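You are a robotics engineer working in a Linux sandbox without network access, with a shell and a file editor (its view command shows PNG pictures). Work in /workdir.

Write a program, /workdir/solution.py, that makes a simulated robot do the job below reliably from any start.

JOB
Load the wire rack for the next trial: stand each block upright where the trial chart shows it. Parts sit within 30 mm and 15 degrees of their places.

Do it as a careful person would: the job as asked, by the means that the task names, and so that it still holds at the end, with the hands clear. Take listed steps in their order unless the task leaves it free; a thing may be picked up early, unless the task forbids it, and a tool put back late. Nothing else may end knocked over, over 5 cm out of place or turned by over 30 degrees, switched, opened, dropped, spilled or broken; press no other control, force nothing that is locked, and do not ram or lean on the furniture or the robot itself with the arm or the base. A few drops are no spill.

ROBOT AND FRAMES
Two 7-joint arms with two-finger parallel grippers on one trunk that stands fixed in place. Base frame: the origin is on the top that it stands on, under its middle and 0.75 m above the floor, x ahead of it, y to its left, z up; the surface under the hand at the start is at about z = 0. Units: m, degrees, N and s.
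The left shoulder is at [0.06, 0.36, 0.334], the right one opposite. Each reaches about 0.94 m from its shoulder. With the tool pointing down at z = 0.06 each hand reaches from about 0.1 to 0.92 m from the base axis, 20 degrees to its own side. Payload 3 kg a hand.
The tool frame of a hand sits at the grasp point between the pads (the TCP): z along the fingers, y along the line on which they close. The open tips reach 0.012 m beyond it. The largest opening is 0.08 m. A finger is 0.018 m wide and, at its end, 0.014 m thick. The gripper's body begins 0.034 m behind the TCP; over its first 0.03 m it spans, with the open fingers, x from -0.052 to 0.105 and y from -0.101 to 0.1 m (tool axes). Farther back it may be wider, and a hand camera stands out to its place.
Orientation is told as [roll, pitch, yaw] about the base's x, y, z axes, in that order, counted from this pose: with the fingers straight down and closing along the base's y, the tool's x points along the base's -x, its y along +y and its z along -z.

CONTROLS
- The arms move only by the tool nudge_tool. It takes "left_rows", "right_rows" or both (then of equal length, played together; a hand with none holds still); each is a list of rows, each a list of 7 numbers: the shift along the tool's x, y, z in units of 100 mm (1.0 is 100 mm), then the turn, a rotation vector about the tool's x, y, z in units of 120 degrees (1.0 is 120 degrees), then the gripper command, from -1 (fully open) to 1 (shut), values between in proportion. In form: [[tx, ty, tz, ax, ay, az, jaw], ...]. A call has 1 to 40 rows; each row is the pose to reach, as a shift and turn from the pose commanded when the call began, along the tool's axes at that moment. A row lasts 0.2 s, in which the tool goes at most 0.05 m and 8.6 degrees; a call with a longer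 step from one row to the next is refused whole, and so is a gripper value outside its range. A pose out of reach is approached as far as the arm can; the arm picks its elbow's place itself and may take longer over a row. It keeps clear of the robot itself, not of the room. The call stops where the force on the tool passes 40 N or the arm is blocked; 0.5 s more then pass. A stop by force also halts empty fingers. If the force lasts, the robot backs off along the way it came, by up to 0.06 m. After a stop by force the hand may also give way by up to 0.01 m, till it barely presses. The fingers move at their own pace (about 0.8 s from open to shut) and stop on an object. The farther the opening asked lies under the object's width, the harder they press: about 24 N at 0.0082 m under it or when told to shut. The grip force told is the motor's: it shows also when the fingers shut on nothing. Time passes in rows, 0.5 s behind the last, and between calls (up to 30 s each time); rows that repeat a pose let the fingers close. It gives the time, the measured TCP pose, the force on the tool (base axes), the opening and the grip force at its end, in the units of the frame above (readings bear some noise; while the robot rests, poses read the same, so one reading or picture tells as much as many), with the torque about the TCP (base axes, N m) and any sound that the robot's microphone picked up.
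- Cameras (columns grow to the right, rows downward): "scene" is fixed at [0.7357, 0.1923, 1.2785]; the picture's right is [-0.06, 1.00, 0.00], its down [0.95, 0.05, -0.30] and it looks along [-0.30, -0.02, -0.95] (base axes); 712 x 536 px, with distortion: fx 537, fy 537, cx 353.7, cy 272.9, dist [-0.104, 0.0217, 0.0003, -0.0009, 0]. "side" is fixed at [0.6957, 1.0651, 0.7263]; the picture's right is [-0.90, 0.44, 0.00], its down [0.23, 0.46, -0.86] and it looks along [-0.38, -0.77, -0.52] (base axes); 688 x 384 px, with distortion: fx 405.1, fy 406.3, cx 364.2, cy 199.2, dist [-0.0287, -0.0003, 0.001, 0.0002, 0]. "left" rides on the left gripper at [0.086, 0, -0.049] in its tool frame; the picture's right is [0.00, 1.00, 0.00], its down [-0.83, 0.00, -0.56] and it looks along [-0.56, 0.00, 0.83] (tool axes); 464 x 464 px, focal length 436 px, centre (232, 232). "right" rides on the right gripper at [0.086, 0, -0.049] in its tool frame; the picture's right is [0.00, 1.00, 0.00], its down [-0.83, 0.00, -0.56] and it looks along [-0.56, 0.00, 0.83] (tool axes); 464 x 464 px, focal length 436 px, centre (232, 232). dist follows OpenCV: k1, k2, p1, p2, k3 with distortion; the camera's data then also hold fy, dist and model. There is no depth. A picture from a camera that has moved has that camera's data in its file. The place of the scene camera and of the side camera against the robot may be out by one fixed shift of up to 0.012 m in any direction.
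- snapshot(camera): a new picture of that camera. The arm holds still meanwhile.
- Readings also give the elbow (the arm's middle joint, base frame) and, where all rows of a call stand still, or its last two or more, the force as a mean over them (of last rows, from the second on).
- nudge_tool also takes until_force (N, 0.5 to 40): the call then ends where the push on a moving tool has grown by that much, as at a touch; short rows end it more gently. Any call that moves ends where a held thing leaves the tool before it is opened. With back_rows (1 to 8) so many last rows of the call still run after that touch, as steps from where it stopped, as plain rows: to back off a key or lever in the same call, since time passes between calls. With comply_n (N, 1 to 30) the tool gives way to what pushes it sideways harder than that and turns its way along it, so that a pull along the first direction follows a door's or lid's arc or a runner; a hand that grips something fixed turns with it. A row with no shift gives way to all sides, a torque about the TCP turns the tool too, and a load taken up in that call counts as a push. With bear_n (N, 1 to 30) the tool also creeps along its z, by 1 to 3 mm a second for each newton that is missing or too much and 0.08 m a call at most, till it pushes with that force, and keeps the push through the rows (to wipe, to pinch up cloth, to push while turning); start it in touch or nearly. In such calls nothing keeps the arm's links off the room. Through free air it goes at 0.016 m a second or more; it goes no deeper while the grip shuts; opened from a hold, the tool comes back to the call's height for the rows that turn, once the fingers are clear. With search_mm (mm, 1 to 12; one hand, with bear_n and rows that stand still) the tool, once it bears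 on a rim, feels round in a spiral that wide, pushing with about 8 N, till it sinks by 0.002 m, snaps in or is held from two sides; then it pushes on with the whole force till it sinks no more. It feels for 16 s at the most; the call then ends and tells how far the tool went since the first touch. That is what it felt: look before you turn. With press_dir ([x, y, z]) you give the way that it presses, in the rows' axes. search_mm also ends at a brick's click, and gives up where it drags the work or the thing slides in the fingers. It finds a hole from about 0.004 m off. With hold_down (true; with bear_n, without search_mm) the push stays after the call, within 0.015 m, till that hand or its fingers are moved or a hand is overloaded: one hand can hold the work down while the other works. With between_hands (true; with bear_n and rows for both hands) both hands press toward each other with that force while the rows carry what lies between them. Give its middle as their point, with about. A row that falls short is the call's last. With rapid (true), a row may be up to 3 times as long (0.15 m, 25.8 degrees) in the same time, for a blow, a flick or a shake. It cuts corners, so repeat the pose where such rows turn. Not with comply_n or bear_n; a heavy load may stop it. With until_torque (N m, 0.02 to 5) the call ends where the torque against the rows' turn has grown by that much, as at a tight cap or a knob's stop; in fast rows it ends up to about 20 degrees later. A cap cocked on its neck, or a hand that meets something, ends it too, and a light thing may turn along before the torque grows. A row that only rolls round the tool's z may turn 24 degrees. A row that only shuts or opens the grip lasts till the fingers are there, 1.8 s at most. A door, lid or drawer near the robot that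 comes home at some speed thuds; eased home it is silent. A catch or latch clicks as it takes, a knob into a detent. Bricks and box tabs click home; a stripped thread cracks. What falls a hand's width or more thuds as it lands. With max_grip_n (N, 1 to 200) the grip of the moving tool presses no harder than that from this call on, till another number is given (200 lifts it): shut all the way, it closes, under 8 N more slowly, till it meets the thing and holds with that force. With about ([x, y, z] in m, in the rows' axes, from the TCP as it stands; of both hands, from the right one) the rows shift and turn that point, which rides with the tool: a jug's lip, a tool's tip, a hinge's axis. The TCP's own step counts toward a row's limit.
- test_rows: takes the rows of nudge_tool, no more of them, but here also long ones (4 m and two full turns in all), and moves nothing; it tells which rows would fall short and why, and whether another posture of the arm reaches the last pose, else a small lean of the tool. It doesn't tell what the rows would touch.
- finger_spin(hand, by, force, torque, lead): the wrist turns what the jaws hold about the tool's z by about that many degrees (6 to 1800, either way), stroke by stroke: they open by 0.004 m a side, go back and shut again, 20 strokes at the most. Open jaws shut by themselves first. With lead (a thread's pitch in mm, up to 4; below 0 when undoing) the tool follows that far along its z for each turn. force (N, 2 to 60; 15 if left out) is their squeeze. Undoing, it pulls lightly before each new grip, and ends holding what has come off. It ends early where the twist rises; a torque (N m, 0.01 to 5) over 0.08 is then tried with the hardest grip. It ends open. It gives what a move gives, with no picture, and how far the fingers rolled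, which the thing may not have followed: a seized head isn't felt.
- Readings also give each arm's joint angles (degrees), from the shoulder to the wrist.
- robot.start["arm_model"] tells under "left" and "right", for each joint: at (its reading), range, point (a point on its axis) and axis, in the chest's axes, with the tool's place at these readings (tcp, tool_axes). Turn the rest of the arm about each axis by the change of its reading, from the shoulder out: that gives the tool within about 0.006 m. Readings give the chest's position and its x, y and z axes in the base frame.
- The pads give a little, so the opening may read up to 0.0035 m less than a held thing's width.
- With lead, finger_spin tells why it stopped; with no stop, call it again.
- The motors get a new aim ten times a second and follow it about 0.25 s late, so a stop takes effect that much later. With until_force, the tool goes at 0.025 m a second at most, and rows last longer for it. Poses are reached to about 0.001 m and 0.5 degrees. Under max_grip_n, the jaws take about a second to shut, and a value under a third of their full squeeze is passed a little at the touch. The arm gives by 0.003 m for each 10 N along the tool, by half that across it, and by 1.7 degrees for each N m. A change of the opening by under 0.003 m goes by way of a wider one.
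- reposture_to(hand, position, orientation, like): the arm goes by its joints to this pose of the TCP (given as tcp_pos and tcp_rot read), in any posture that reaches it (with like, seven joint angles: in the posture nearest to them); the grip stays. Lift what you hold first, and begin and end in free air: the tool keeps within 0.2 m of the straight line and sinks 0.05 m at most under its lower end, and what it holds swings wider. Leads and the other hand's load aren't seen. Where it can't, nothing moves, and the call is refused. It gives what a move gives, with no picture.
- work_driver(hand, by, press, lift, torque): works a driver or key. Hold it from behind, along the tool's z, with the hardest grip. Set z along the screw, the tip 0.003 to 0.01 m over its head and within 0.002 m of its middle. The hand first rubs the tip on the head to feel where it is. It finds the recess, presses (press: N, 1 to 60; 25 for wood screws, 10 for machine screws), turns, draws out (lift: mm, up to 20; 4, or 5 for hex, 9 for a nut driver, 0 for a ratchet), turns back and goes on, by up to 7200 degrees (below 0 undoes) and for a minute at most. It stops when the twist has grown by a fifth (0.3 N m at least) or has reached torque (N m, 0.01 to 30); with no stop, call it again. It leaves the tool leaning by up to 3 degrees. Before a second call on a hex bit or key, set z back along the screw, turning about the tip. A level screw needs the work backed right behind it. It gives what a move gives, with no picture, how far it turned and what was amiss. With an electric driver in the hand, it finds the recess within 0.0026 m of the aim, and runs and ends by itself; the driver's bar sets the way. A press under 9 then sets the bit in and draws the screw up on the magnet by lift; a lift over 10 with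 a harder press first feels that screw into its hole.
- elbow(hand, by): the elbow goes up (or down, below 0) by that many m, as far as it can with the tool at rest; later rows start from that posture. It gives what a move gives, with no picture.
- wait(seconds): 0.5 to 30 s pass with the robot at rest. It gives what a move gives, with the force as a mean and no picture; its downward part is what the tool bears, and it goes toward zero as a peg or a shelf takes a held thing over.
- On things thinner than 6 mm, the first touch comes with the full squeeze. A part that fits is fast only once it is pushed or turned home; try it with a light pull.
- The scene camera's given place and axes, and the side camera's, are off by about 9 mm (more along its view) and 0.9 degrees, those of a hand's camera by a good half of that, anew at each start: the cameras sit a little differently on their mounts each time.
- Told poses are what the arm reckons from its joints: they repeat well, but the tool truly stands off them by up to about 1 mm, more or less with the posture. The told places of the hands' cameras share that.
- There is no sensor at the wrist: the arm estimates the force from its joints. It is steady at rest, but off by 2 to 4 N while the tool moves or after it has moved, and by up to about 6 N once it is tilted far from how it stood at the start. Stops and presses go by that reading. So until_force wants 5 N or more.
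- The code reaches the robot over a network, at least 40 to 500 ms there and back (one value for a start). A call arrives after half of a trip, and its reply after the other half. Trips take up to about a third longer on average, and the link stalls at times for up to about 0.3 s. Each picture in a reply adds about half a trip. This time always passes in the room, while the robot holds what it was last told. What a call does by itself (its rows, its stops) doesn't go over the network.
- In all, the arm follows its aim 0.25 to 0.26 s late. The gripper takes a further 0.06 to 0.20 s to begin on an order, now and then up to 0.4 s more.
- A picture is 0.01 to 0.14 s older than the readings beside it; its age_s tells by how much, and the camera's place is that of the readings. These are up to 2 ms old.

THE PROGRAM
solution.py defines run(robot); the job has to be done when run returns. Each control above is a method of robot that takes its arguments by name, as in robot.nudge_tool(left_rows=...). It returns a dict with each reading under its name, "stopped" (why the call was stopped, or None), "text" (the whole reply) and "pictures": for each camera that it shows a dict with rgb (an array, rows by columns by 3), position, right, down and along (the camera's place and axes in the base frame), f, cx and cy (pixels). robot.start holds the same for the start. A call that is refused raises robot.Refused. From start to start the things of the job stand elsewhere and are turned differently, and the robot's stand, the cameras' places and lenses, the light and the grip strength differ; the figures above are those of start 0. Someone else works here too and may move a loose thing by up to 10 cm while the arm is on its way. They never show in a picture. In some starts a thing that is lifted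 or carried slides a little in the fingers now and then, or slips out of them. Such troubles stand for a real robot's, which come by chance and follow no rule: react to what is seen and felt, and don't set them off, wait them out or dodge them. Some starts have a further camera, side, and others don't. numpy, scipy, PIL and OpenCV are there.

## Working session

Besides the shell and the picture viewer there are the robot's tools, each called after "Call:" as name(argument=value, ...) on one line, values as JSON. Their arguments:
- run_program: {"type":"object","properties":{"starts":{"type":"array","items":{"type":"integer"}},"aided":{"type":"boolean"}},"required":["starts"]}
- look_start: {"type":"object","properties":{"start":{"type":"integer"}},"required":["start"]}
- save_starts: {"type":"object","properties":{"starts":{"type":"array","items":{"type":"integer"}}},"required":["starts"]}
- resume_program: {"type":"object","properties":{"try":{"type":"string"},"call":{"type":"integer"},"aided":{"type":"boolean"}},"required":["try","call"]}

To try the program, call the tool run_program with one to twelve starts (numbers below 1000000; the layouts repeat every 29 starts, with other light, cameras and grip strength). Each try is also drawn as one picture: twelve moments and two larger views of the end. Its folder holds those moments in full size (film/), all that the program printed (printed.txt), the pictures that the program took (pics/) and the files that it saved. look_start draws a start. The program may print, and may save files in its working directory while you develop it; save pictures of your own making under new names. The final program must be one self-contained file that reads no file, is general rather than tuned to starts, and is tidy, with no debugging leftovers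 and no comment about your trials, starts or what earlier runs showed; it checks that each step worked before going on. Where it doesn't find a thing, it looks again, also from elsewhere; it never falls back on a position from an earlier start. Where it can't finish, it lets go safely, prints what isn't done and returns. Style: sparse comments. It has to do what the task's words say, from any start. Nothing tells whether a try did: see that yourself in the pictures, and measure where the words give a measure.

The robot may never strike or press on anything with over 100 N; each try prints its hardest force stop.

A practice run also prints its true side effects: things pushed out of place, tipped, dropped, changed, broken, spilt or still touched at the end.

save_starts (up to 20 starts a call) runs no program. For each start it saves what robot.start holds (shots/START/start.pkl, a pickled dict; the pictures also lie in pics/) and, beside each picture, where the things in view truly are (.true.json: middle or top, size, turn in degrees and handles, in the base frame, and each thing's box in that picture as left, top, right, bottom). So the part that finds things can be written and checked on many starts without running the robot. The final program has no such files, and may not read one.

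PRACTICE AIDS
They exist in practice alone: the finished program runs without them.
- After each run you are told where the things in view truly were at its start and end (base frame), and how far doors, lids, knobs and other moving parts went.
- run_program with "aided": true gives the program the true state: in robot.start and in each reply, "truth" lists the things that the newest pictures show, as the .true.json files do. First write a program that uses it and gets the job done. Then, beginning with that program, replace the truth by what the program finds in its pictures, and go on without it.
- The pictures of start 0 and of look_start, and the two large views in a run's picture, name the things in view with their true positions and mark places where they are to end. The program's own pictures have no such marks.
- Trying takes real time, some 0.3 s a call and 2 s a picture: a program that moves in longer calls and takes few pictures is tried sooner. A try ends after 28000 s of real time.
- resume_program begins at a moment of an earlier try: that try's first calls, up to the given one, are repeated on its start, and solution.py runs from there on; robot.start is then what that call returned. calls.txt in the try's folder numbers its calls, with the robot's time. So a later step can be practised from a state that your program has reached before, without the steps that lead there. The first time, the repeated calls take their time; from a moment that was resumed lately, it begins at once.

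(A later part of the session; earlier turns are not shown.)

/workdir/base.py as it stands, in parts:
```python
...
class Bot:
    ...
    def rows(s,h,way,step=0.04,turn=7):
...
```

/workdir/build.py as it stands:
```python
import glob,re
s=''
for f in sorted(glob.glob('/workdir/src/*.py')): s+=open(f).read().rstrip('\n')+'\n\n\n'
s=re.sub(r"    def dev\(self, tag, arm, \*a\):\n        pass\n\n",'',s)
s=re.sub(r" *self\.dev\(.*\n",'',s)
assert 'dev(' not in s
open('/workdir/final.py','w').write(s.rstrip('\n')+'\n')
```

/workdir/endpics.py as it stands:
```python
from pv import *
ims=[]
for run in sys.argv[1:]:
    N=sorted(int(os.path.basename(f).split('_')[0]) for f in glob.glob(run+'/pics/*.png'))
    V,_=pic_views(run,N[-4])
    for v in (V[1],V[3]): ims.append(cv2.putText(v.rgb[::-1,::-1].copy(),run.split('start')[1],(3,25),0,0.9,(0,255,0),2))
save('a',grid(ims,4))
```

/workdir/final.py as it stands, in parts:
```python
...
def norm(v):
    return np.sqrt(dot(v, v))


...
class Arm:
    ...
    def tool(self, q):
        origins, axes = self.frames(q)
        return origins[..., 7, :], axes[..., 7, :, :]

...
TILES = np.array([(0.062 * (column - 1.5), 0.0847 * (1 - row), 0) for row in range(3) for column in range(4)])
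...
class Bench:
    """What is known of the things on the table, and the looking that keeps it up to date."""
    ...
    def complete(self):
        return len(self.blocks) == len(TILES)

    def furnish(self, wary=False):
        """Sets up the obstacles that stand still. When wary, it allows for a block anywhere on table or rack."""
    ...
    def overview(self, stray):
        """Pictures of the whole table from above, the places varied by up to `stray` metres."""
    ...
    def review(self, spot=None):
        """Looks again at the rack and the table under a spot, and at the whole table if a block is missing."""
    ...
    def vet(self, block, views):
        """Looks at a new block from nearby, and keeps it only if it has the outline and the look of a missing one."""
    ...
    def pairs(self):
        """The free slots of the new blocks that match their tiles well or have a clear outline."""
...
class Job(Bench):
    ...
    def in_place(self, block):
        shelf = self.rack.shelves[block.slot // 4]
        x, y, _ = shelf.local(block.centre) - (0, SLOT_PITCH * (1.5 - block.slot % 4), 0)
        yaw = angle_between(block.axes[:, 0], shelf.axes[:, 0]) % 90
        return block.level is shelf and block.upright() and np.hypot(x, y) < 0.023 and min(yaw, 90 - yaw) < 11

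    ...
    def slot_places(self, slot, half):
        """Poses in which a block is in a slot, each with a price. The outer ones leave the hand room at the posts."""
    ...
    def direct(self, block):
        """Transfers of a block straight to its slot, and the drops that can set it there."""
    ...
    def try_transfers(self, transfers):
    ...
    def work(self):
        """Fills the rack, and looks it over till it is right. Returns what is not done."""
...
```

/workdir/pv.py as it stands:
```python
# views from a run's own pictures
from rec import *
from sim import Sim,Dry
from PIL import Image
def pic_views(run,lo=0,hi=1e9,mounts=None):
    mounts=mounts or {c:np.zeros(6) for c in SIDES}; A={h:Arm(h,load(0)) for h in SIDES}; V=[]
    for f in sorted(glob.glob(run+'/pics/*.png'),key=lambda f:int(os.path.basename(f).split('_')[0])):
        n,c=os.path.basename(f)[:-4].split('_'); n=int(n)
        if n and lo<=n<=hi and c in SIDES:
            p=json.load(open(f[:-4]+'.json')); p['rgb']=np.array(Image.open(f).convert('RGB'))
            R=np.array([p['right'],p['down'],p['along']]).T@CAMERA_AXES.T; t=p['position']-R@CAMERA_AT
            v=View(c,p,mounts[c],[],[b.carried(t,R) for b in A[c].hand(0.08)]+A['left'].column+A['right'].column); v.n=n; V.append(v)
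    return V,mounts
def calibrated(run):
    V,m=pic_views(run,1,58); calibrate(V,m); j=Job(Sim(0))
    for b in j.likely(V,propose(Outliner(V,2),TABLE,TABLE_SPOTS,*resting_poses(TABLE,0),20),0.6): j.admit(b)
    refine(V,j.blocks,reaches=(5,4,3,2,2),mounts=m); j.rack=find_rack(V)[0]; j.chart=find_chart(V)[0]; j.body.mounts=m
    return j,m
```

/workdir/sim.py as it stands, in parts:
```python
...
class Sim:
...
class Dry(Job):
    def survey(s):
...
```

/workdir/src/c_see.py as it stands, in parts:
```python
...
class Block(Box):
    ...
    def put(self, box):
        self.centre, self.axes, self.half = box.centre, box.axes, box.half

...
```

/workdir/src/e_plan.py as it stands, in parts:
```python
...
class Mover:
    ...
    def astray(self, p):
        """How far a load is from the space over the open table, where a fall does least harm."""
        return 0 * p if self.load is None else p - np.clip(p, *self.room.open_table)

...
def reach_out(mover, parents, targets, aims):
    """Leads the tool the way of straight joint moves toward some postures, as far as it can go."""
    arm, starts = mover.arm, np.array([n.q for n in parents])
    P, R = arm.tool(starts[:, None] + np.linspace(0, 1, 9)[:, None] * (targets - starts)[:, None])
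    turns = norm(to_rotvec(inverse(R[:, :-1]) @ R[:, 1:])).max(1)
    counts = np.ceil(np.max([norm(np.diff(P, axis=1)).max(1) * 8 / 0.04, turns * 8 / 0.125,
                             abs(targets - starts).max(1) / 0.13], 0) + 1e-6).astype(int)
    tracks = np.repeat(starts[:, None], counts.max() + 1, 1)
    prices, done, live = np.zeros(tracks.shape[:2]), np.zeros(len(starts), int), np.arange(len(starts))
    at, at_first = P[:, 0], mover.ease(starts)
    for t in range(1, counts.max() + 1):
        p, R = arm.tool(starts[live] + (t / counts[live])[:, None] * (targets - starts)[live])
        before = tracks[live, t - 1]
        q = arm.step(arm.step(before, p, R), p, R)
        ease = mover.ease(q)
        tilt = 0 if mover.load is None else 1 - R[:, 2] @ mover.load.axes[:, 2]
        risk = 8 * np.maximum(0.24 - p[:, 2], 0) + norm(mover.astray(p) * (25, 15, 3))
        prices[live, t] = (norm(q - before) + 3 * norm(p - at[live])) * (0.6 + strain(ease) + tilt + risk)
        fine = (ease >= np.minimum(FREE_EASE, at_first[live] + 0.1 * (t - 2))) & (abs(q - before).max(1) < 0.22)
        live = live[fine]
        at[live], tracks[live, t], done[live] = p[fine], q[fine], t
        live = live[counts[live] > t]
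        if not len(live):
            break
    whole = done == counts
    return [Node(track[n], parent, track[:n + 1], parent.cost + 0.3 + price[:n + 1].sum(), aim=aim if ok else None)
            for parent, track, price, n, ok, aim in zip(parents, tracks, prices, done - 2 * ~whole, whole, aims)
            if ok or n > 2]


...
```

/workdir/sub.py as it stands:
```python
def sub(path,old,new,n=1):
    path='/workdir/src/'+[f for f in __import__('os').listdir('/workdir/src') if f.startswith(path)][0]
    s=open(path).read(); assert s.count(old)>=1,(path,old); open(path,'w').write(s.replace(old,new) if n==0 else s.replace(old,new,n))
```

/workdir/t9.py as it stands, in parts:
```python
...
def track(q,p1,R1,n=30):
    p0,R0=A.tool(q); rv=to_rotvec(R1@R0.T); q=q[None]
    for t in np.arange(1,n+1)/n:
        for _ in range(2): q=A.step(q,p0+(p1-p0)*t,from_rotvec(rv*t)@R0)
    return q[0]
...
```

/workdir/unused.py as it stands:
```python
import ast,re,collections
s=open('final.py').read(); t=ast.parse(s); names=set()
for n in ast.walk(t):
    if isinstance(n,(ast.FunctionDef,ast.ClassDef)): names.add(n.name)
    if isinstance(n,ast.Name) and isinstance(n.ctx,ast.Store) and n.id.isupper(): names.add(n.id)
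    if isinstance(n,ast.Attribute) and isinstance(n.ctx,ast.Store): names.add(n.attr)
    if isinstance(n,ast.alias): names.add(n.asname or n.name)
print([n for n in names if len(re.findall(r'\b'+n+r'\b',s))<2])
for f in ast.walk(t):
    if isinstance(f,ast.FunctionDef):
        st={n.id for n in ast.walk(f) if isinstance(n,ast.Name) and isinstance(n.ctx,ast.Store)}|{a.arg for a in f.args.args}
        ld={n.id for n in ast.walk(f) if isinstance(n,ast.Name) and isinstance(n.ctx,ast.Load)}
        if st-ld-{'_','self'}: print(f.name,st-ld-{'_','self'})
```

```bash
cd /workdir; cp solution.py solution_v020.py; cat > ed3.py <<'EOF'
from sub import sub
sub('g_','''        self.busy = set(self.arms)
        self.furnish()
''','''        self.busy, self.lost = set(self.arms), 0
        self.furnish()
''')
sub('g_','''        return len(self.blocks) == len(TILES)

''','''        return len(self.blocks) == len(TILES)

    def accounted_for(self):
        """Whether no more blocks are missing than have been sought in vain."""
        return len(self.blocks) + self.lost >= len(TILES)

''')
sub('g_','''            if stray and not self.complete():
''','''            if stray:
''')
sub('g_','''                        self.vet(block, views)
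        for block, slot in self.pairs().items():''','''                        self.vet(block, views)
            if self.accounted_for():
                break
        for block, slot in self.pairs().items():''')
sub('g_','''        self.blocks = [block for block in self.blocks if block.slot is not None]
''','''        self.blocks = [block for block in self.blocks if block.slot is not None]
        self.lost = len(TILES) - len(self.blocks)
''')
sub('g_','''        if not self.complete():
            views += self.overview(0)''','''        if not self.accounted_for():
            views += self.overview(0)''')
sub('h_','''                pass
            self.review()
''','''                pass
            if not idle_rounds:
                self.lost = 0
            self.review()
''')
EOF
python ed3.py; python build.py; diff final.py solution.py; sed -n 135,165p src/e_plan.py; sed -n 268,345p src/e_plan.py
cat > expo.py <<'EOF'
import sys,os
from sim import *
import sim
LOG=[]
orig=Sim.nudge_tool
def nt(s,**k):
    h='left' if 'left_rows' in k else 'right'; rows=np.array(k[h+'_rows']); p,R=s.arms[h].tool(s.q[h])
    if rows[-1,6]==1 and np.any(rows[:,:6]) and 'until_force' not in k: LOG.append(p+rows[:,:3]@R.T/10)
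    return orig(s,**k)
Sim.nudge_tool=nt
for n in map(int,sys.argv[1:]):
    LOG.clear(); t=time.time(); r=Sim(n); j=Dry(r); j.n=n; j.work(); P=np.vstack(LOG); y=P[:,1]-j.rack.centre[1]
    far=(P[:,0]>0.56); beside=(P[:,0]>0.50)&(abs(y)>0.24); over=(P[:,0]>0.50)&(abs(y)<=0.24)&(P[:,2]>0.6); near=(P[:,0]<0.13); wide=(y<-0.55)|(y>0.55)
    print(n,sum(j.in_place(b) for b in j.blocks),f'cpu {time.time()-t:.0f} t {r.t:.0f} rows {len(P)} far {far.sum()} beside {beside.sum()} over {over.sum()} near {near.sum()} wide {wide.sum()} maxx {P[:,0].max():.2f}',' '.join(j.out),flush=True)
EOF
export OMP_NUM_THREADS=1; ls shots | tr '\n' ' '; (timeout 400 python expo.py 28 1 > e_a.txt 2>&1 &) ; timeout 400 python expo.py 8 10 > e_b.txt 2>&1; sleep 15; cat e_a.txt e_b.txt
```

```text
1366c1366
<         self.busy, self.lost = set(self.arms), 0
---
>         self.busy = set(self.arms)
1372,1375d1371
<     def accounted_for(self):
<         """Whether no more blocks are missing than have been sought in vain."""
<         return len(self.blocks) + self.lost >= len(TILES)
< 
1540c1536
<             if stray:
---
>             if stray and not self.complete():
1549,1550d1544
<             if self.accounted_for():
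<                 break
1555d1548
<         self.lost = len(TILES) - len(self.blocks)
1610c1603
<         if not self.accounted_for():
---
>         if not self.complete():
2095,2096d2087
<             if not idle_rounds:
<                 self.lost = 0
    boxes = [b for b in mover.room.boxes if b.distance(block.centre) < 0.45]
    hand = mover.arm.hand(opening)
    gaps = swept_gaps(hand, P, R, boxes)
    brushes = swept_gaps(hand, P, R, [block], 0.01).min(1) < 0.0025
    if P.shape[1] > 1:
        lifted = mover.load.carried(P[0, 1], R[0, 1])
        neighbours = [b for b in boxes if gap_between(b, lifted) < 0.011]
        others = [b for b in boxes if b not in neighbours]
        gaps[:, 1:] = np.minimum(gaps[:, 1:], swept_gaps([mover.load], P[:, 1:], R[:, 1:], others))
        for neighbour in neighbours:
            beside = swept_gaps([mover.load], P, R, [neighbour])
            brushes |= beside.min(1) < np.minimum(beside[:, 0] - 0.002, 0.005)
    return np.where(brushes, 0, (gaps / needed).min(1))


def station(mover, p, R, block, opening, shelter, watch=False, count=40):
    """The ways to and from a grip pose on a resting block. With `watch`, they begin with the block in view."""
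    if R[2, 2] > 0.1 or hand_room(mover, p[None, None], R[None, None], block, opening)[0] < 1:
        return None
    if not (mover.ease(mover.arm.postures(p, R), False) > 1.05).any():
        return None
    P, Rs = ways_out(p, R, block.level.axes[:, 2], shelter, 5 * count)
    eye = P[:, -1] + Rs[:, -1] @ CAMERA_AT
    off = angle_between(block.centre - eye, Rs[:, -1] @ CAMERA_AXES[:, 2])
    outer = P[:, -1, None] + mover.hand[:, :3] @ inverse(Rs[:, -1])
    free = (mover.room.distance(outer) - mover.hand[:, 3]).min(1) > 0.018
    keep = np.flatnonzero(free & (off < (15 if watch else 180)))[:count]
    if not len(keep):
        return None
    P, Rs, off = P[keep], Rs[keep], off[keep]
    room = hand_room(mover, P, Rs, block, opening)
    return (RANDOM.gumbel(size=costs.shape) - costs / spread).argmax(-1)


def detours(mover, starts, aims, spread):
    """Random postures on the way to some aims, many of them with the hand raised."""
    arm, count = mover.arm, len(starts)
    q = starts + RANDOM.uniform(0, 0.7, (count, 1)) * (aims - starts)
    q += RANDOM.normal(0, 1, (count, 7)) * RANDOM.uniform(0.1, spread, (count, 1))
    steered = RANDOM.random((count, 1)) < 0.6
    for _ in range(3):
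        p, R = arm.tool(q)
        q = arm.step(q, p + steered * (0.04 * UP - np.clip(mover.astray(p), -0.05, 0.05)), R)
    return np.clip(q, arm.low + (0.25, 0.25, 0.25, 0.12, 0.25, 0.2, 0.25), arm.high - 0.25)


def leads_in(mover, goal, q, node, least):
    """Whether the moves from a node into a goal keep their room when they begin at the posture q."""
    while node.parent:
        if node.swivel:
            q = node.parent.q
        else:
            planned = node.track[None, -2::-1]
            track, jumps = mover.arm.follow(q[None], *mover.arm.tool(planned))
            if jumps.any() or (mover.ease(track) < np.minimum(mover.ease(planned) - 0.3, least + 0.2)).any():
                return False
            q = track[0, -1]
        node = node.parent
    return mover.ease_along(q[None], goal.P[[node.which], ::-1], goal.R[[node.which], ::-1])[0][0] >= least


def route(mover, q, goal, laps=70, width=64):
    """Grows trees of moves from a posture and from a goal till they meet.

    Returns a node at that posture whose parents lead into the goal, or None."""
    arm = mover.arm
    goal.tree = goal.tree or [Node(q, cost=c, which=k) for q, c, k in zip(goal.q, goal.effort, goal.which)]
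    start, best, best_cost, spare_laps = Node(q), None, np.inf, 3 if mover.load is None else 6
    (p, R), (P, Rs) = arm.tool(q), arm.tool(np.array([n.q for n in goal.tree]))
    here = np.flatnonzero((norm(P - p) < 0.005) & (abs(Rs - R).max((1, 2)) < 0.03))
    start.aim = min((goal.tree[i] for i in here), key=lambda n: norm(n.q - q), default=None)
    ahead = [start]
    for lap in range(laps):
        forward = lap % 2 == 0
        mine, theirs = (ahead, goal.tree) if forward else (goal.tree, ahead)
        own, other = (np.array([n.q for n in tree]) for tree in (mine, theirs))
        own_costs, other_costs = (np.array([n.cost + 0.4 * n.tries for n in tree]) for tree in (mine, theirs))
        to_go = np.concatenate([(2.5 * cdist(part, other) + other_costs).min(1) for part in np.array_split(own, 8)])
        picks = draw_by(np.tile(own_costs + to_go, (width, 1)), 0.6 + 0.03 * lap)
        aims = draw_by(2.5 * cdist(own[picks], other) + other_costs, 0.5 + 0.02 * lap)
        stray = RANDOM.random(width) < 0.5
        targets = np.where(stray[:, None], detours(mover, own[picks], other[aims], 0.45 + 0.02 * lap), other[aims])
        new = reach_out(mover, [mine[i] for i in picks], targets,
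                        [None if s else theirs[i] for s, i in zip(stray, aims)])
        for i in set(picks):
            mine[i].tries += 1
        met = [n for n in new + [start] * (lap == 0) if n.aim]
        closest = sorted(met, key=lambda n: n.cost + n.aim.cost + norm(n.q - n.aim.q))[:10]
        swings = swivel(mover, [n for n in closest + [mine[i] for i in set(picks[:4])] if not n.swivel] or [mine[0]])
        met += [n for swing in swings for n in swing if n.aim]
        mine += new + [n for swing in swings for n in swing[3::5]]
        pairs = [(n, n.aim) if forward else (n.aim, n) for n in met if abs(n.q - n.aim.q).max() < ON_TRACK]
        ends = [n for n in met if forward and not n.aim.parent]
        if ends:
            which, there = np.array([n.aim.which for n in ends]), np.array([n.q for n in ends])
            ease = mover.ease_along(there, goal.P[which, ::-1], goal.R[which, ::-1])[0]
            efforts = goal.price(there, which, ease)
            pairs += [(n, Node(n.q, cost=c, which=k)) for n, c, k, e in zip(ends, efforts, which, ease) if e >= 1.05]
        pairs = sorted((p for p in pairs if p[0].root() is start), key=lambda p: p[0].cost + p[1].cost)
        for node, chain in pairs[:6]:
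            if node.cost + chain.cost < best_cost and leads_in(mover, goal, node.q, chain, 1):
                best, best_cost = (node, chain), node.cost + chain.cost
        spare_laps -= best is not None
        if spare_laps < 0 or best and start.aim:
            break
    if best is None:
        return None
    node, chain = best
    goal.tree.append(chain)
0 1 10 11 12 13 14 15 16 17 18 19 2 20 21 22 23 24 25 26 27 28 3 4 5 6 7 8 9 28 12 cpu 129 t 909 rows 901 far 0 beside 0 over 4 near 0 wide 0 maxx 0.53 7r57! 0l0 3l0 2l0 6l57 5l57 9l61 10l57 1r0* 1r25 4l0* 4l57 11r25* 8r57* 8r57 10r57*! 11r53 9l57* 10r53 9l57 R
1 12 cpu 94 t 748 rows 737 far 0 beside 14 over 12 near 0 wide 0 maxx 0.52 7r57! 0l0 3l0 1r25 2l0 4l57 5l57 9l57 6r57 10l53 11r61 9r57* 8r0* 8r57 9r53 R
8 12 cpu 113 t 709 rows 694 far 0 beside 25 over 9 near 18 wide 0 maxx 0.54 7r57! 0l0 3l0 2l0 4r57 6l57 11r0* 5r57 11r57 10l57 9l0* 8r57 9l57 1l57* 1r25 R
10 12 cpu 177 t 769 rows 760 far 0 beside 0 over 11 near 0 wide 13 maxx 0.53 7r57! 0l0 3l0 2l0 6l57 11l53 10l0* 10l61 5l45* 5l57 9l0* 9r57 1r25* 1l0 4l0* 4l53 8l25* 8r61 R
```

```bash
cd /workdir; sed -n 165,172p src/e_plan.py; cat dev.py | head -20; cat > expo2.py <<'EOF'
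import sys,os
from sim import *
import dev
res=[]
t0=time.time()
class One(Dry):
    def carry_out(s,pick,drop,fetch,carry):
        root=fetch.root(); P=[pick.goal.P[root.which]]; n=carry
        while n.parent:
            if not n.swivel: P.append(pick.arm.tool(n.track[::-1])[0])
            n=n.parent
        s.path=np.vstack(P); s.first=len(P[0])
for n in map(int,sys.argv[2:]):
    r=Sim(n); j=One(r); j.n=n; j.survey()
    for slot in (7,0):
        b=j.blocks[slot]; pl=j.slot_places(slot,b.half)[0][0]; b.put(pl); b.level=pl.level
    b=j.blocks[3]; out=[]
    for rep in range(int(sys.argv[1])):
        j.path=None; tr,_=j.direct(b)
        if j.try_transfers(tr):
            P=j.path; d=np.r_[0,norm(np.diff(P,axis=0))]; y=P[:,1]-j.rack.centre[1]
            ex=(d*(P[:,0]>0.48)*(P[:,2]>0.2)).sum(); far=(d*(P[:,0]>0.55)*(P[:,2]>0.2)).sum()
            res.append((ex,far,d.sum())); out.append(f'{P[j.first-1,0]:.2f}/{P[:,0].max():.2f}/{ex:.2f}')
        else: out.append('-')
    print(n,b.centre[:2].round(2),' '.join(out),flush=True)
print('mean exposure, far, length',np.mean(res,0).round(3),len(res),f'cpu {time.time()-t0:.0f}')
EOF
export OMP_NUM_THREADS=1; (timeout 280 python expo2.py 4 28 0 2 3 4 6 > e_a.txt 2>&1 &) ; timeout 280 python expo2.py 4 9 11 13 21 22 27 > e_b.txt 2>&1; sleep 10; cat e_a.txt e_b.txt
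```

```text
    room = hand_room(mover, P, Rs, block, opening)
    good = room >= 1
    costs = strain(room) / 2 + 2 * norm(P[:, -1] - p) + 0.3 * (off > 18)
    return Goal(mover, P[good], Rs[good], costs[good], 18 * count) or None


def touches(mover, block):
    """Points on a block's upper face, each with a tool pose that lays the shut fingertips there."""
import glob,os,sys,time
for _f in sorted(glob.glob('/workdir/src/*.py')): exec(compile(open(_f).read(),_f,'exec'))
from vu import load,truth,save,grid,pickle,json
np.set_printoptions(precision=4,suppress=True,linewidth=170)
def views_of(path,s,scene=False):
    S=pickle.load(open(path,'rb')); d=load(s%29); arms=[Arm(h,d) for h in SIDES]
    mounts={c:np.zeros(6) for c in('left','right','scene')}; V=[]
    for c,r in S:
        if c=='scene' and not scene: continue
        st=r['state']; balls=[];boxes=[]
        for A in arms:
            q=A.posture(st[A.name+'_joint angles']); balls+=list(zip(A.balls(*A.frames(q)),BALL_RADII)); boxes+=[b.carried(*A.tool(q)) for b in A.hand(st[A.name+'_finger_gap'])]+A.column
        V.append(View(c,r['pictures'][c],mounts[c],balls,boxes))
    return V,mounts
def true_blocks(s):
    return [Block(t['centre'],turn('z',t['yaw']),TABLE,np.array(t['size'])/2) for t in truth(s%29) if t['name']=='block']
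def draw(v,boxes,fx=1,lines=()):
    im=cv2.resize(v.rgb.astype(np.uint8),None,fx=fx,fy=fx,interpolation=cv2.INTER_CUBIC)
    def px(p): return tuple((((p+0.5)*fx-0.5)*16).round().astype(int).tolist())
    for b in boxes:
28 [0.47 0.48] 0.37/0.47/0.00 0.39/0.50/0.50 0.38/0.49/0.07 0.44/0.49/0.23
0 [0.56 0.55] - - - -
2 [0.55 0.42] - - - -
3 [0.57 0.36] 0.49/0.56/0.23 0.56/0.57/0.15 0.51/0.56/0.68 0.56/0.61/0.77
4 [0.55 0.52] 0.51/0.55/0.15 0.47/0.56/0.71 0.53/0.56/0.78 0.57/0.57/1.08
9 [0.52 0.34] 0.48/0.56/0.64 0.47/0.52/0.06 0.52/0.54/0.71 0.44/0.52/0.00
11 [0.55 0.71] - - - -
13 [0.56 0.39] - - - -
21 [0.56 0.49] - - - -
22 [0.48 0.43] 0.44/0.50/0.18 - - -
27 [0.55 0.38] 0.49/0.55/0.46 0.59/0.59/1.11 0.50/0.55/0.41 0.51/0.55/0.51
mean exposure, far, length [0.452 0.109 1.189] 9 cpu 42
```

```bash
cd /workdir; export OMP_NUM_THREADS=1; cp src/e_plan.py e_plan_base.py
cat > var.py <<'EOF'
import sys,shutil
from sub import sub
shutil.copy('e_plan_base.py','src/e_plan.py')
v=sys.argv[1]
if 'A' in v: sub('e_',"+ 0.3 * (off > 18)\n","+ 0.3 * (off > 18) + 12 * abs(mover.astray(P[:, -1])[:, 0])\n")
if 'B' in v: sub('e_',"3 if mover.load is None else 6","3 if mover.load is None else 14")
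if 'C' in v: sub('e_',"(25, 15, 3)","(50, 15, 3)")
EOF
for v in 0 A AB AC ABC; do python var.py $v; echo "== $v"; (timeout 100 python expo2.py 6 28 3 4 > e_a.txt 2>&1 &) ; timeout 100 python expo2.py 6 9 27 8 > e_b.txt 2>&1; while pgrep -f expo2.py >/dev/null; do sleep 1; done; cat e_a.txt e_b.txt; done
```

```text
== 0
28 [0.47 0.48] 0.37/0.47/0.00 0.39/0.50/0.50 0.38/0.49/0.07 0.44/0.49/0.23 0.40/0.51/0.36 0.39/0.49/0.22
3 [0.57 0.36] 0.56/0.57/0.16 0.57/0.57/0.42 0.52/0.60/0.82 0.54/0.62/0.98 0.52/0.64/0.97 0.58/0.58/0.96
4 [0.55 0.52] 0.51/0.55/0.76 0.53/0.56/0.78 0.44/0.56/0.44 0.51/0.55/0.62 0.53/0.55/0.39 0.51/0.55/0.40
mean exposure, far, length [0.503 0.152 1.128] 18 cpu 51
9 [0.52 0.34] 0.48/0.56/0.64 0.47/0.52/0.06 0.52/0.54/0.71 0.44/0.52/0.00 0.44/0.52/0.12 0.46/0.52/0.04
27 [0.55 0.38] 0.50/0.55/0.23 0.56/0.58/1.01 0.49/0.55/0.15 0.53/0.59/0.88 0.54/0.63/0.93 0.51/0.55/0.11
8 [0.53 0.43] 0.50/0.56/0.80 0.52/0.53/0.13 0.52/0.55/0.89 0.51/0.53/0.52 0.50/0.53/0.38 0.52/0.53/0.15
mean exposure, far, length [0.43  0.122 1.117] 18 cpu 51
== A
28 [0.47 0.48] 0.39/0.47/0.00 0.39/0.47/0.00 0.42/0.49/0.03 0.42/0.48/0.22 0.40/0.47/0.00 0.40/0.48/0.00
3 [0.57 0.36] 0.52/0.62/0.81 0.56/0.61/0.79 0.56/0.57/0.16 0.55/0.57/0.47 0.53/0.57/0.45 0.57/0.61/0.82
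4 [0.55 0.52] 0.52/0.56/0.85 0.51/0.55/0.79 0.52/0.56/0.55 0.44/0.60/0.73 0.43/0.56/0.00 0.51/0.55/0.40
mean exposure, far, length [0.393 0.161 1.135] 18 cpu 51
9 [0.52 0.34] 0.43/0.52/0.03 0.47/0.52/0.09 0.43/0.52/0.02 0.44/0.57/0.54 0.42/0.52/0.00 0.44/0.52/0.02
27 [0.55 0.38] 0.49/0.60/0.89 0.51/0.63/1.09 0.49/0.55/0.10 0.50/0.55/0.11 0.49/0.55/0.09 0.49/0.55/0.11
8 [0.53 0.43] 0.49/0.53/0.46 0.48/0.53/0.46 0.48/0.62/0.91 0.50/0.53/0.13 0.51/0.53/0.82 0.49/0.53/1.02
mean exposure, far, length [0.382 0.118 1.12 ] 18 cpu 54
== AB
28 [0.47 0.48] 0.39/0.47/0.00 0.38/0.47/0.00 0.40/0.47/0.00 0.40/0.47/0.00 0.40/0.47/0.00 0.40/0.47/0.00
3 [0.57 0.36] 0.54/0.57/0.13 0.57/0.57/0.36 0.52/0.56/0.56 0.51/0.56/0.21 0.54/0.57/0.11 0.48/0.56/0.12
4 [0.55 0.52] 0.49/0.56/0.05 0.43/0.56/0.17 0.47/0.56/0.00 0.45/0.56/0.00 0.45/0.56/0.00 0.51/0.55/0.10
mean exposure, far, length [0.1   0.008 1.16 ] 18 cpu 64
9 [0.52 0.34] 0.43/0.52/0.03 0.44/0.52/0.08 0.42/0.52/0.00 0.46/0.55/0.52 0.43/0.52/0.07 0.49/0.52/0.22
27 [0.55 0.38] 0.51/0.55/0.13 0.51/0.55/0.16 0.50/0.55/0.41 0.50/0.55/0.09 0.49/0.55/0.26 0.49/0.55/0.14
8 [0.53 0.43] 0.48/0.53/0.05 0.50/0.53/0.09 0.49/0.53/0.07 0.49/0.53/0.07 0.49/0.53/0.06 0.48/0.53/0.05
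mean exposure, far, length [0.139 0.002 1.188] 18 cpu 71
== AC
28 [0.47 0.48] 0.39/0.47/0.00 0.40/0.47/0.00 0.39/0.47/0.00 0.44/0.52/0.39 0.37/0.47/0.00 0.39/0.47/0.00
3 [0.57 0.36] 0.56/0.61/0.74 0.53/0.59/1.07 - 0.55/0.60/0.74 0.56/0.58/0.15 0.54/0.60/0.86
4 [0.55 0.52] 0.46/0.56/0.00 0.45/0.56/0.00 0.52/0.55/0.39 0.43/0.56/0.00 0.42/0.56/0.00 0.46/0.56/0.10
mean exposure, far, length [0.26  0.119 1.158] 17 cpu 60
9 [0.52 0.34] 0.43/0.52/0.33 0.43/0.52/0.09 0.42/0.52/0.00 0.43/0.52/0.02 0.42/0.52/0.02 0.43/0.52/0.07
27 [0.55 0.38] 0.50/0.55/0.32 0.52/0.62/0.95 0.49/0.55/0.07 0.50/0.55/0.11 0.52/0.56/0.87 0.50/0.60/0.93
8 [0.53 0.43] 0.50/0.59/0.89 0.49/0.53/0.07 0.49/0.53/0.05 0.52/0.58/0.86 0.49/0.57/0.87 0.48/0.53/0.69
mean exposure, far, length [0.401 0.171 1.158] 18 cpu 54
== ABC
28 [0.47 0.48] 0.39/0.47/0.00 0.39/0.47/0.00 0.40/0.47/0.00 0.42/0.51/0.11 0.40/0.47/0.00 0.40/0.47/0.00
3 [0.57 0.36] 0.54/0.57/0.75 0.48/0.56/1.01 0.48/0.56/0.14 0.47/0.56/0.65 0.54/0.57/0.14 0.48/0.56/0.08
4 [0.55 0.52] 0.53/0.55/0.10 0.45/0.56/0.00 0.44/0.56/0.00 0.44/0.56/0.03 0.43/0.56/0.00 0.43/0.56/0.00
mean exposure, far, length [0.168 0.032 1.176] 18 cpu 98
9 [0.52 0.34] 0.43/0.52/0.33 0.44/0.52/0.06 0.42/0.52/0.03 0.44/0.52/0.10 0.42/0.52/0.02 0.42/0.52/0.04
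27 [0.55 0.38] 0.52/0.55/0.14 0.49/0.55/0.63 0.50/0.55/0.09 0.51/0.55/0.18 0.50/0.55/0.07 0.51/0.55/0.07
8 [0.53 0.43] 0.49/0.53/0.10 0.48/0.53/0.06 0.49/0.53/0.09 0.51/0.53/0.41 0.48/0.53/0.02 0.50/0.53/0.32
mean exposure, far, length [0.153 0.    1.211] 18 cpu 72
```

```bash
cd /workdir; export OMP_NUM_THREADS=1; python var.py AB; python build.py; awk 'length>120' final.py; for r in 020_start{87,93,98} 021_start{99,105,110,121} 022_start{111,112,114,130}; do echo $r $(stat -c %y runs/$r/solution.py | cut -c12-19) $(ls -t runs/$r/pics/*.png | head -1 | xargs stat -c '%y %n' | cut -c12-19,36-) ; done
cat > t99.py <<'EOF'
from sim import *
class M(Dry):
    review=Bench.review
    def overview(s,stray): s.out.append('O'); return []
    def shelf_views(s): return []
    def views_round(s,spot): return []
    def check_rack(s,v): pass
    def update(s,v): pass
    def proposals(s,v,t): s.out.append('p'); return []
    def likely(s,*a): return []
    def attempts(s):
        if s.script: 
            what=s.script.pop(0); s.tries[0]+=1; s.out.append('\n'+what+':')
            if what=='lose': s.blocks.pop()
            s.review(np.zeros(3)); yield True
        else: s.out.append('\nend:')
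r=Sim(1); j=M(r); j.n=1; j.script=['ok','lose','ok','ok','lose','ok']; print(j.work()[:1],' '.join(j.out),j.lost)
EOF
python t99.py
(timeout 500 python expo.py 28 0 11 > e_a.txt 2>&1 &) ; timeout 500 python expo.py 3 13 21 > e_b.txt 2>&1; while pgrep -f expo.py >/dev/null; do sleep 1; done; cat e_a.txt e_b.txt
```

```text
020_start87 07:36:29 00:00:00 runs/020_start87/pics/000_left.png
020_start93 07:36:28 00:00:00 runs/020_start93/pics/000_left.png
020_start98 07:36:48 00:00:00 runs/020_start98/pics/000_left.png
021_start99 08:27:39 00:00:00 runs/021_start99/pics/000_left.png
021_start105 08:27:38 00:00:00 runs/021_start105/pics/000_left.png
021_start110 08:28:32 00:00:00 runs/021_start110/pics/000_left.png
021_start121 08:28:04 00:00:00 runs/021_start121/pics/000_left.png
022_start111 09:20:34 00:00:00 runs/022_start111/pics/000_left.png
022_start112 09:20:54 00:00:00 runs/022_start112/pics/000_left.png
022_start114 09:21:20 00:00:00 runs/022_start114/pics/000_left.png
022_start130 09:20:34 00:00:00 runs/022_start130/pics/000_left.png
['place 1 of the top shelf is not filled as the chart shows'] 
ok: 
lose: O p O p p O p p 
ok: p 
ok: p 
lose: O p O p p O p p 
ok: p 
end: O p O p p O p p 
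end: O p O p p O p p 
end: p 
end: p 2
28 12 cpu 130 t 867 rows 839 far 0 beside 0 over 4 near 0 wide 15 maxx 0.52 7r57! 0l0 3l0 2l0 6l57 5l57 9l57 10l57 1r0* 1l0 4l0* 4l57 11r25* 8l25* 8r57 10r57*! 11r25* 11r57 10r61 R
0 12 cpu 109 t 686 rows 735 far 0 beside 14 over 5 near 6 wide 0 maxx 0.56 7r57! 0l0 2l0 4l57 5l57 6l57 9l57 3l25 1r0* 1l25 8r0* 8r61 11l57 10l55* 10r53 R
11 12 cpu 78 t 624 rows 666 far 0 beside 5 over 3 near 10 wide 0 maxx 0.54 7l57! 0l0 1l25 2l0 4l57 5l57 6l57 8l57 11l57 9l57 3l55* 3l0 10l25* 10r57 R
3 12 cpu 185 t 638 rows 610 far 16 beside 19 over 8 near 0 wide 0 maxx 0.58 7l57! 0l0 4r57 3l25 8r53 11r57 10r53 6r57 1l25* 5l57 2r57* 1r0 2l0 9l57 R
13 12 cpu 114 t 852 rows 812 far 0 beside 16 over 0 near 0 wide 0 maxx 0.56 7r57 0l25 1r25 2l0 4l57 5l57 6l0* 6l57 10l57 9l57 3l25* 3r0 8r25* 11r61 9l57*! 8l0* 8l57 9r53 R
21 12 cpu 170 t 762 rows 736 far 7 beside 16 over 5 near 34 wide 0 maxx 0.56 7l57! 1l25 2l0 5l61 8r57 11l61 9l61 0r0* 0l0 3l25* 3l0 4l0* 4r57 6r0* 6l57 10l0* 10l57 R
```

```bash
cd /workdir; python build.py; python unused.py; cp final.py solution.py; cp -r src src_bak7; diff solution_v020.py solution.py | grep -c '^[<>]'; grep -n "open(\|truth\|pickle\|import " solution.py
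```

```text
['__bool__']
19
2:import itertools
3:from collections import Counter
4:from contextlib import suppress
6:import cv2
7:import numpy as np
8:from scipy.ndimage import map_coordinates
9:from scipy.optimize import linear_sum_assignment
10:from scipy.spatial.distance import cdist
11:from scipy.spatial.transform import Rotation
```

Call:
run_program(starts=[141,142,159,144,116,118,119,120,122,124,127,129])

```text
start 141: the simulator could not run this start; take another

start 142: the simulator could not run this start; take another

start 159: the program ran to its end; ended at 1455 s after 528 calls; force stops 0; side effects: none; picture: runs/023_start159/film.png
truly, at the start (base frame, m): block middle [0.289, 0.22, 0.052], turned 92.0 degrees; block middle [0.225, 0.363, 0.052], turned 31.0 degrees; block middle [0.237, 0.057, 0.052], turned 155.0 degrees; block middle [0.456, 0.771, 0.052], turned -116.0 degrees; block middle [0.192, 0.241, 0.05], turned 179.0 degrees; block middle [0.27, 0.679, 0.054], turned -87.0 degrees; block middle [0.339, 0.325, 0.053], turned 169.0 degrees; block middle [0.519, 0.55, 0.265], turned 8.0 degrees; block middle [0.215, -0.111, 0.052], turned 66.0 degrees; block middle [0.171, 0.751, 0.05], turned -17.0 degrees; block middle [0.358, 0.613, 0.051], turned 37.0 degrees; block middle [0.163, 0.466, 0.052], turned 150.0 degrees; wire basket rack middle [0.523, 0.401, 0.24], turned 1.0 degrees
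truly, at the end (base frame, m): block middle [0.532, 0.551, 0.469], turned 1.0 degrees; block middle [0.535, 0.452, 0.469], turned 91.0 degrees; block middle [0.534, 0.351, 0.469], turned -89.0 degrees; block middle [0.538, 0.25, 0.469], turned -90.0 degrees; block middle [0.518, 0.543, 0.261], turned 95.0 degrees; block middle [0.522, 0.448, 0.264], turned -89.0 degrees; block middle [0.52, 0.355, 0.264], turned 91.0 degrees; block middle [0.523, 0.26, 0.265], turned -4.0 degrees; block middle [0.498, 0.537, 0.058], turned -90.0 degrees; block middle [0.5, 0.448, 0.056], turned 1.0 degrees; block middle [0.5, 0.354, 0.057], turned -4.0 degrees; block middle [0.501, 0.263, 0.059], turned -89.0 degrees
truly, parts that move: table monitor screen turns from -12 (shut) to 4 (open) degrees: 0.1 at the start, 0.1 to 0.1 on the way, 0.1 at the end; back monitor screen turns from -12 (shut) to 4 (open) degrees: 0 at the start, 0 to 0 on the way, 0 at the end; depth camera head turns from -27 (shut) to 10 (open) degrees: 0.3 at the start, 0.3 to 0.3 on the way, 0.3 at the end; table monitor power key slides from 0 (shut) to 2 (open) mm: -0 at the start, -0 to -0 on the way, -0 at the end
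The block for place 3 of the middle shelf: it is not seen where it should be
The block for place 4 of the bottom shelf: it is not seen where it should be
All blocks stand where the chart shows them.

start 144: the program ran to its end; ended at 2406 s after 887 calls; force stops 0; side effects: none; picture: runs/023_start144/film.png
truly, at the start (base frame, m): block middle [0.292, -0.314, 0.052], turned -82.0 degrees; block middle [0.271, 0.275, 0.052], turned 31.0 degrees; block middle [0.325, -0.168, 0.052], turned -172.0 degrees; block middle [0.468, 0.483, 0.052], turned 84.0 degrees; block middle [0.169, -0.063, 0.05], turned 43.0 degrees; block middle [0.15, 0.452, 0.054], turned -62.0 degrees; block middle [0.244, 0.401, 0.053], turned -143.0 degrees; block middle [0.519, 0.25, 0.265], turned 8.0 degrees; block middle [0.144, -0.215, 0.052], turned 70.0 degrees; block middle [0.348, 0.556, 0.05], turned -97.0 degrees; block middle [0.383, -0.004, 0.051], turned 56.0 degrees; block middle [0.394, 0.213, 0.052], turned 78.0 degrees; trial chart middle [0.572, -0.435, 0.124], turned -125.0 degrees; depth camera middle [0.359, 0.864, 0.475], turned -1.0 degrees
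truly, at the end (base frame, m): block middle [0.533, 0.251, 0.469], turned 1.0 degrees; block middle [0.534, 0.149, 0.469], turned 91.0 degrees; block middle [0.534, 0.05, 0.469], turned -89.0 degrees; block middle [0.537, -0.049, 0.469], turned 91.0 degrees; block middle [0.52, 0.242, 0.261], turned 5.0 degrees; block middle [0.514, 0.147, 0.265], turned 90.0 degrees; block middle [0.522, 0.054, 0.263], turned 0.0 degrees; block middle [0.523, -0.041, 0.265], turned -4.0 degrees; block middle [0.506, 0.24, 0.058], turned 6.0 degrees; block middle [0.507, 0.147, 0.056], turned 91.0 degrees; block middle [0.508, 0.053, 0.057], turned 1.0 degrees; block middle [0.51, -0.041, 0.058], turned 86.0 degrees; depth camera middle [0.359, 0.864, 0.475], turned -1.0 degrees
truly, parts that move: back monitor screen turns from -12 (shut) to 4 (open) degrees: 0 at the start, 0 to 0 on the way, 0 at the end; table monitor screen turns from -12 (shut) to 4 (open) degrees: 0.1 at the start, 0.1 to 0.1 on the way, 0.1 at the end; table monitor power key slides from 0 (shut) to 2 (open) mm: -0 at the start, -0 to -0 on the way, -0 at the end
The block for place 2 of the top shelf: it has left the hand
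The block for place 2 of the bottom shelf: stopped in row 7 (left hand): the held thing left the tool; the commanded pose is now the measured one
The block for place 1 of the middle shelf: it has left the hand
The block for place 1 of the bottom shelf: stopped in row 7 (left hand): the held thing left the tool; the commanded pose is now the measured one
The block for place 1 of the bottom shelf: it is not seen where it should be
The block for place 1 of the bottom shelf: it is not seen where it should be
All blocks stand where the chart shows them.

start 116: the program ran to its end; ended at 1821 s after 631 calls; force stops 0; side effects: none; picture: runs/023_start116/film.png
truly, at the start (base frame, m): block middle [0.359, 0.031, 0.052], turned 130.0 degrees; block middle [0.333, 0.304, 0.052], turned 18.0 degrees; block middle [0.227, -0.211, 0.052], turned -79.0 degrees; block middle [0.562, 0.55, 0.052], turned 70.0 degrees; block middle [0.315, -0.181, 0.05], turned 170.0 degrees; block middle [0.218, 0.591, 0.054], turned -35.0 degrees; block middle [0.335, 0.404, 0.053], turned -92.0 degrees; block middle [0.519, 0.35, 0.265], turned 8.0 degrees; block middle [0.257, -0.087, 0.052], turned -36.0 degrees; block middle [0.408, 0.57, 0.05], turned -74.0 degrees; block middle [0.188, 0.442, 0.051], turned 43.0 degrees; block middle [0.114, -0.051, 0.052], turned -88.0 degrees; wire basket rack middle [0.523, 0.201, 0.24], turned 1.0 degrees; table monitor screen middle [0.762, 0.257, 0.329], turned to 0.1 degrees (shut -12.0, open 4.0)
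truly, at the end (base frame, m): block middle [0.534, 0.35, 0.469], turned 90.0 degrees; block middle [0.536, 0.25, 0.469], turned -90.0 degrees; block middle [0.536, 0.15, 0.469], turned -90.0 degrees; block middle [0.537, 0.049, 0.469], turned 90.0 degrees; block middle [0.52, 0.341, 0.261], turned 6.0 degrees; block middle [0.52, 0.247, 0.264], turned 1.0 degrees; block middle [0.523, 0.152, 0.263], turned 0.0 degrees; block middle [0.527, 0.058, 0.265], turned 175.0 degrees; block middle [0.505, 0.341, 0.058], turned 96.0 degrees; block middle [0.507, 0.246, 0.056], turned 1.0 degrees; block middle [0.509, 0.153, 0.057], turned 0.0 degrees; block middle [0.509, 0.059, 0.058], turned 85.0 degrees
truly, parts that move: table monitor screen turns from -12 (shut) to 4 (open) degrees: 0.1 at the start, 0.1 to 0.1 on the way, 0.1 at the end; depth camera head turns from -27 (shut) to 10 (open) degrees: 0.3 at the start, 0.3 to 0.3 on the way, 0.3 at the end; back monitor screen turns from -12 (shut) to 4 (open) degrees: 0 at the start, 0 to 0 on the way, 0 at the end; table monitor power key slides from 0 (shut) to 2 (open) mm: -0 at the start, -0 to -0 on the way, -0 at the end
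The block for place 1 of the middle shelf: it has left the hand
The block for place 3 of the bottom shelf: it is not seen where it should be
The block for place 3 of the bottom shelf: it is not seen where it should be
All blocks stand where the chart shows them.

start 118: the simulator could not run this start; take another

start 119: the program ran to its end; ended at 1385 s after 481 calls; force stops 0; side effects: none; picture: runs/023_start119/film.png
truly, at the start (base frame, m): block middle [0.324, -0.053, 0.052], turned -24.0 degrees; block middle [0.312, 0.413, 0.052], turned 8.0 degrees; block middle [0.152, -0.261, 0.052], turned 32.0 degrees; block middle [0.569, 0.36, 0.052], turned 161.0 degrees; block middle [0.287, -0.397, 0.05], turned 172.0 degrees; block middle [0.196, 0.419, 0.054], turned -45.0 degrees; block middle [0.214, 0.247, 0.053], turned 121.0 degrees; block middle [0.517, 0.15, 0.265], turned 9.0 degrees; block middle [0.265, -0.284, 0.052], turned -113.0 degrees; block middle [0.436, 0.34, 0.05], turned 20.0 degrees; block middle [0.358, 0.206, 0.051], turned -17.0 degrees; block middle [0.18, -0.148, 0.052], turned -115.0 degrees; depth camera head middle [0.359, 0.756, 0.536], turned to 0.3 degrees (shut -27.0, open 10.0); depth camera middle [0.359, 0.764, 0.475], turned -1.0 degrees; table monitor power key middle [0.735, -0.189, 0.169], slid to -0.0 (shut 0.0, open 0.002); back monitor screen middle [0.316, 0.773, 0.307], turned to 0.0 degrees (shut -12.0, open 4.0)
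truly, at the end (base frame, m): block middle [0.53, 0.151, 0.469], turned 1.0 degrees; block middle [0.534, 0.051, 0.469], turned 1.0 degrees; block middle [0.537, -0.05, 0.469], turned 1.0 degrees; block middle [0.539, -0.149, 0.469], turned 92.0 degrees; block middle [0.519, 0.142, 0.261], turned 6.0 degrees; block middle [0.519, 0.046, 0.265], turned 91.0 degrees; block middle [0.517, -0.047, 0.264], turned 1.0 degrees; block middle [0.526, -0.141, 0.265], turned -3.0 degrees; block middle [0.498, 0.137, 0.058], turned 91.0 degrees; block middle [0.499, 0.046, 0.056], turned 91.0 degrees; block middle [0.51, -0.047, 0.057], turned 92.0 degrees; block middle [0.511, -0.142, 0.058], turned -4.0 degrees; depth camera head middle [0.359, 0.756, 0.536], turned to 0.3 degrees (shut -27.0, open 10.0); depth camera middle [0.359, 0.764, 0.475], turned -1.0 degrees; back monitor screen middle [0.316, 0.773, 0.307], turned to 0.0 degrees (shut -12.0, open 4.0)
truly, parts that move: depth camera head turns from -27 (shut) to 10 (open) degrees: 0.3 at the start, 0.3 to 0.3 on the way, 0.3 at the end; table monitor power key slides from 0 (shut) to 2 (open) mm: -0 at the start, -0 to -0 on the way, -0 at the end; back monitor screen turns from -12 (shut) to 4 (open) degrees: 0 at the start, 0 to 0 on the way, 0 at the end; table monitor screen turns from -12 (shut) to 4 (open) degrees: 0.1 at the start, 0.1 to 0.1 on the way, 0.1 at the end
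All blocks stand where the chart shows them.

start 120: the simulator could not run this start; take another

start 122: the simulator could not run this start; take another

start 124: the simulator could not run this start; take another

start 127: the simulator could not run this start; take another

start 129: the simulator could not run this start; take another
```

```bash
cd /workdir; for r in runs/023_*; do echo $r $(stat -c %y $r/solution.py | cut -c12-19) $(stat -c %y $r/pics | cut -c12-19) pics $(ls $r/pics/*.png 2>/dev/null | wc -l) printed $(wc -c < $r/printed.txt); done; python endpics.py runs/022_start{111,114} runs/023_start{159,144,116,119}; python - <<'EOF'
import cv2
a=cv2.imread('/workdir/v/a.png'); cv2.imwrite('/workdir/v/e1.png',cv2.resize(a,None,fx=0.75,fy=0.75,interpolation=cv2.INTER_AREA))
EOF
```

```text
runs/023_start116 14:28:32 15:20:04 pics 142 printed 263
runs/023_start118 14:29:04 14:35:39 pics 41 printed 0
runs/023_start119 14:29:42 15:11:26 pics 112 printed 45
runs/023_start120 14:28:31 14:34:36 pics 34 printed 0
runs/023_start122 14:29:08 14:34:34 pics 37 printed 0
runs/023_start124 14:29:34 14:35:28 pics 36 printed 0
runs/023_start127 14:29:39 14:35:44 pics 36 printed 0
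runs/023_start129 14:29:09 14:34:44 pics 37 printed 0
runs/023_start141 14:28:31 14:34:50 pics 40 printed 0
runs/023_start142 14:29:09 14:35:03 pics 38 printed 0
runs/023_start144 14:28:32 15:30:52 pics 220 printed 616
runs/023_start159 14:29:37 15:13:06 pics 110 printed 199
```

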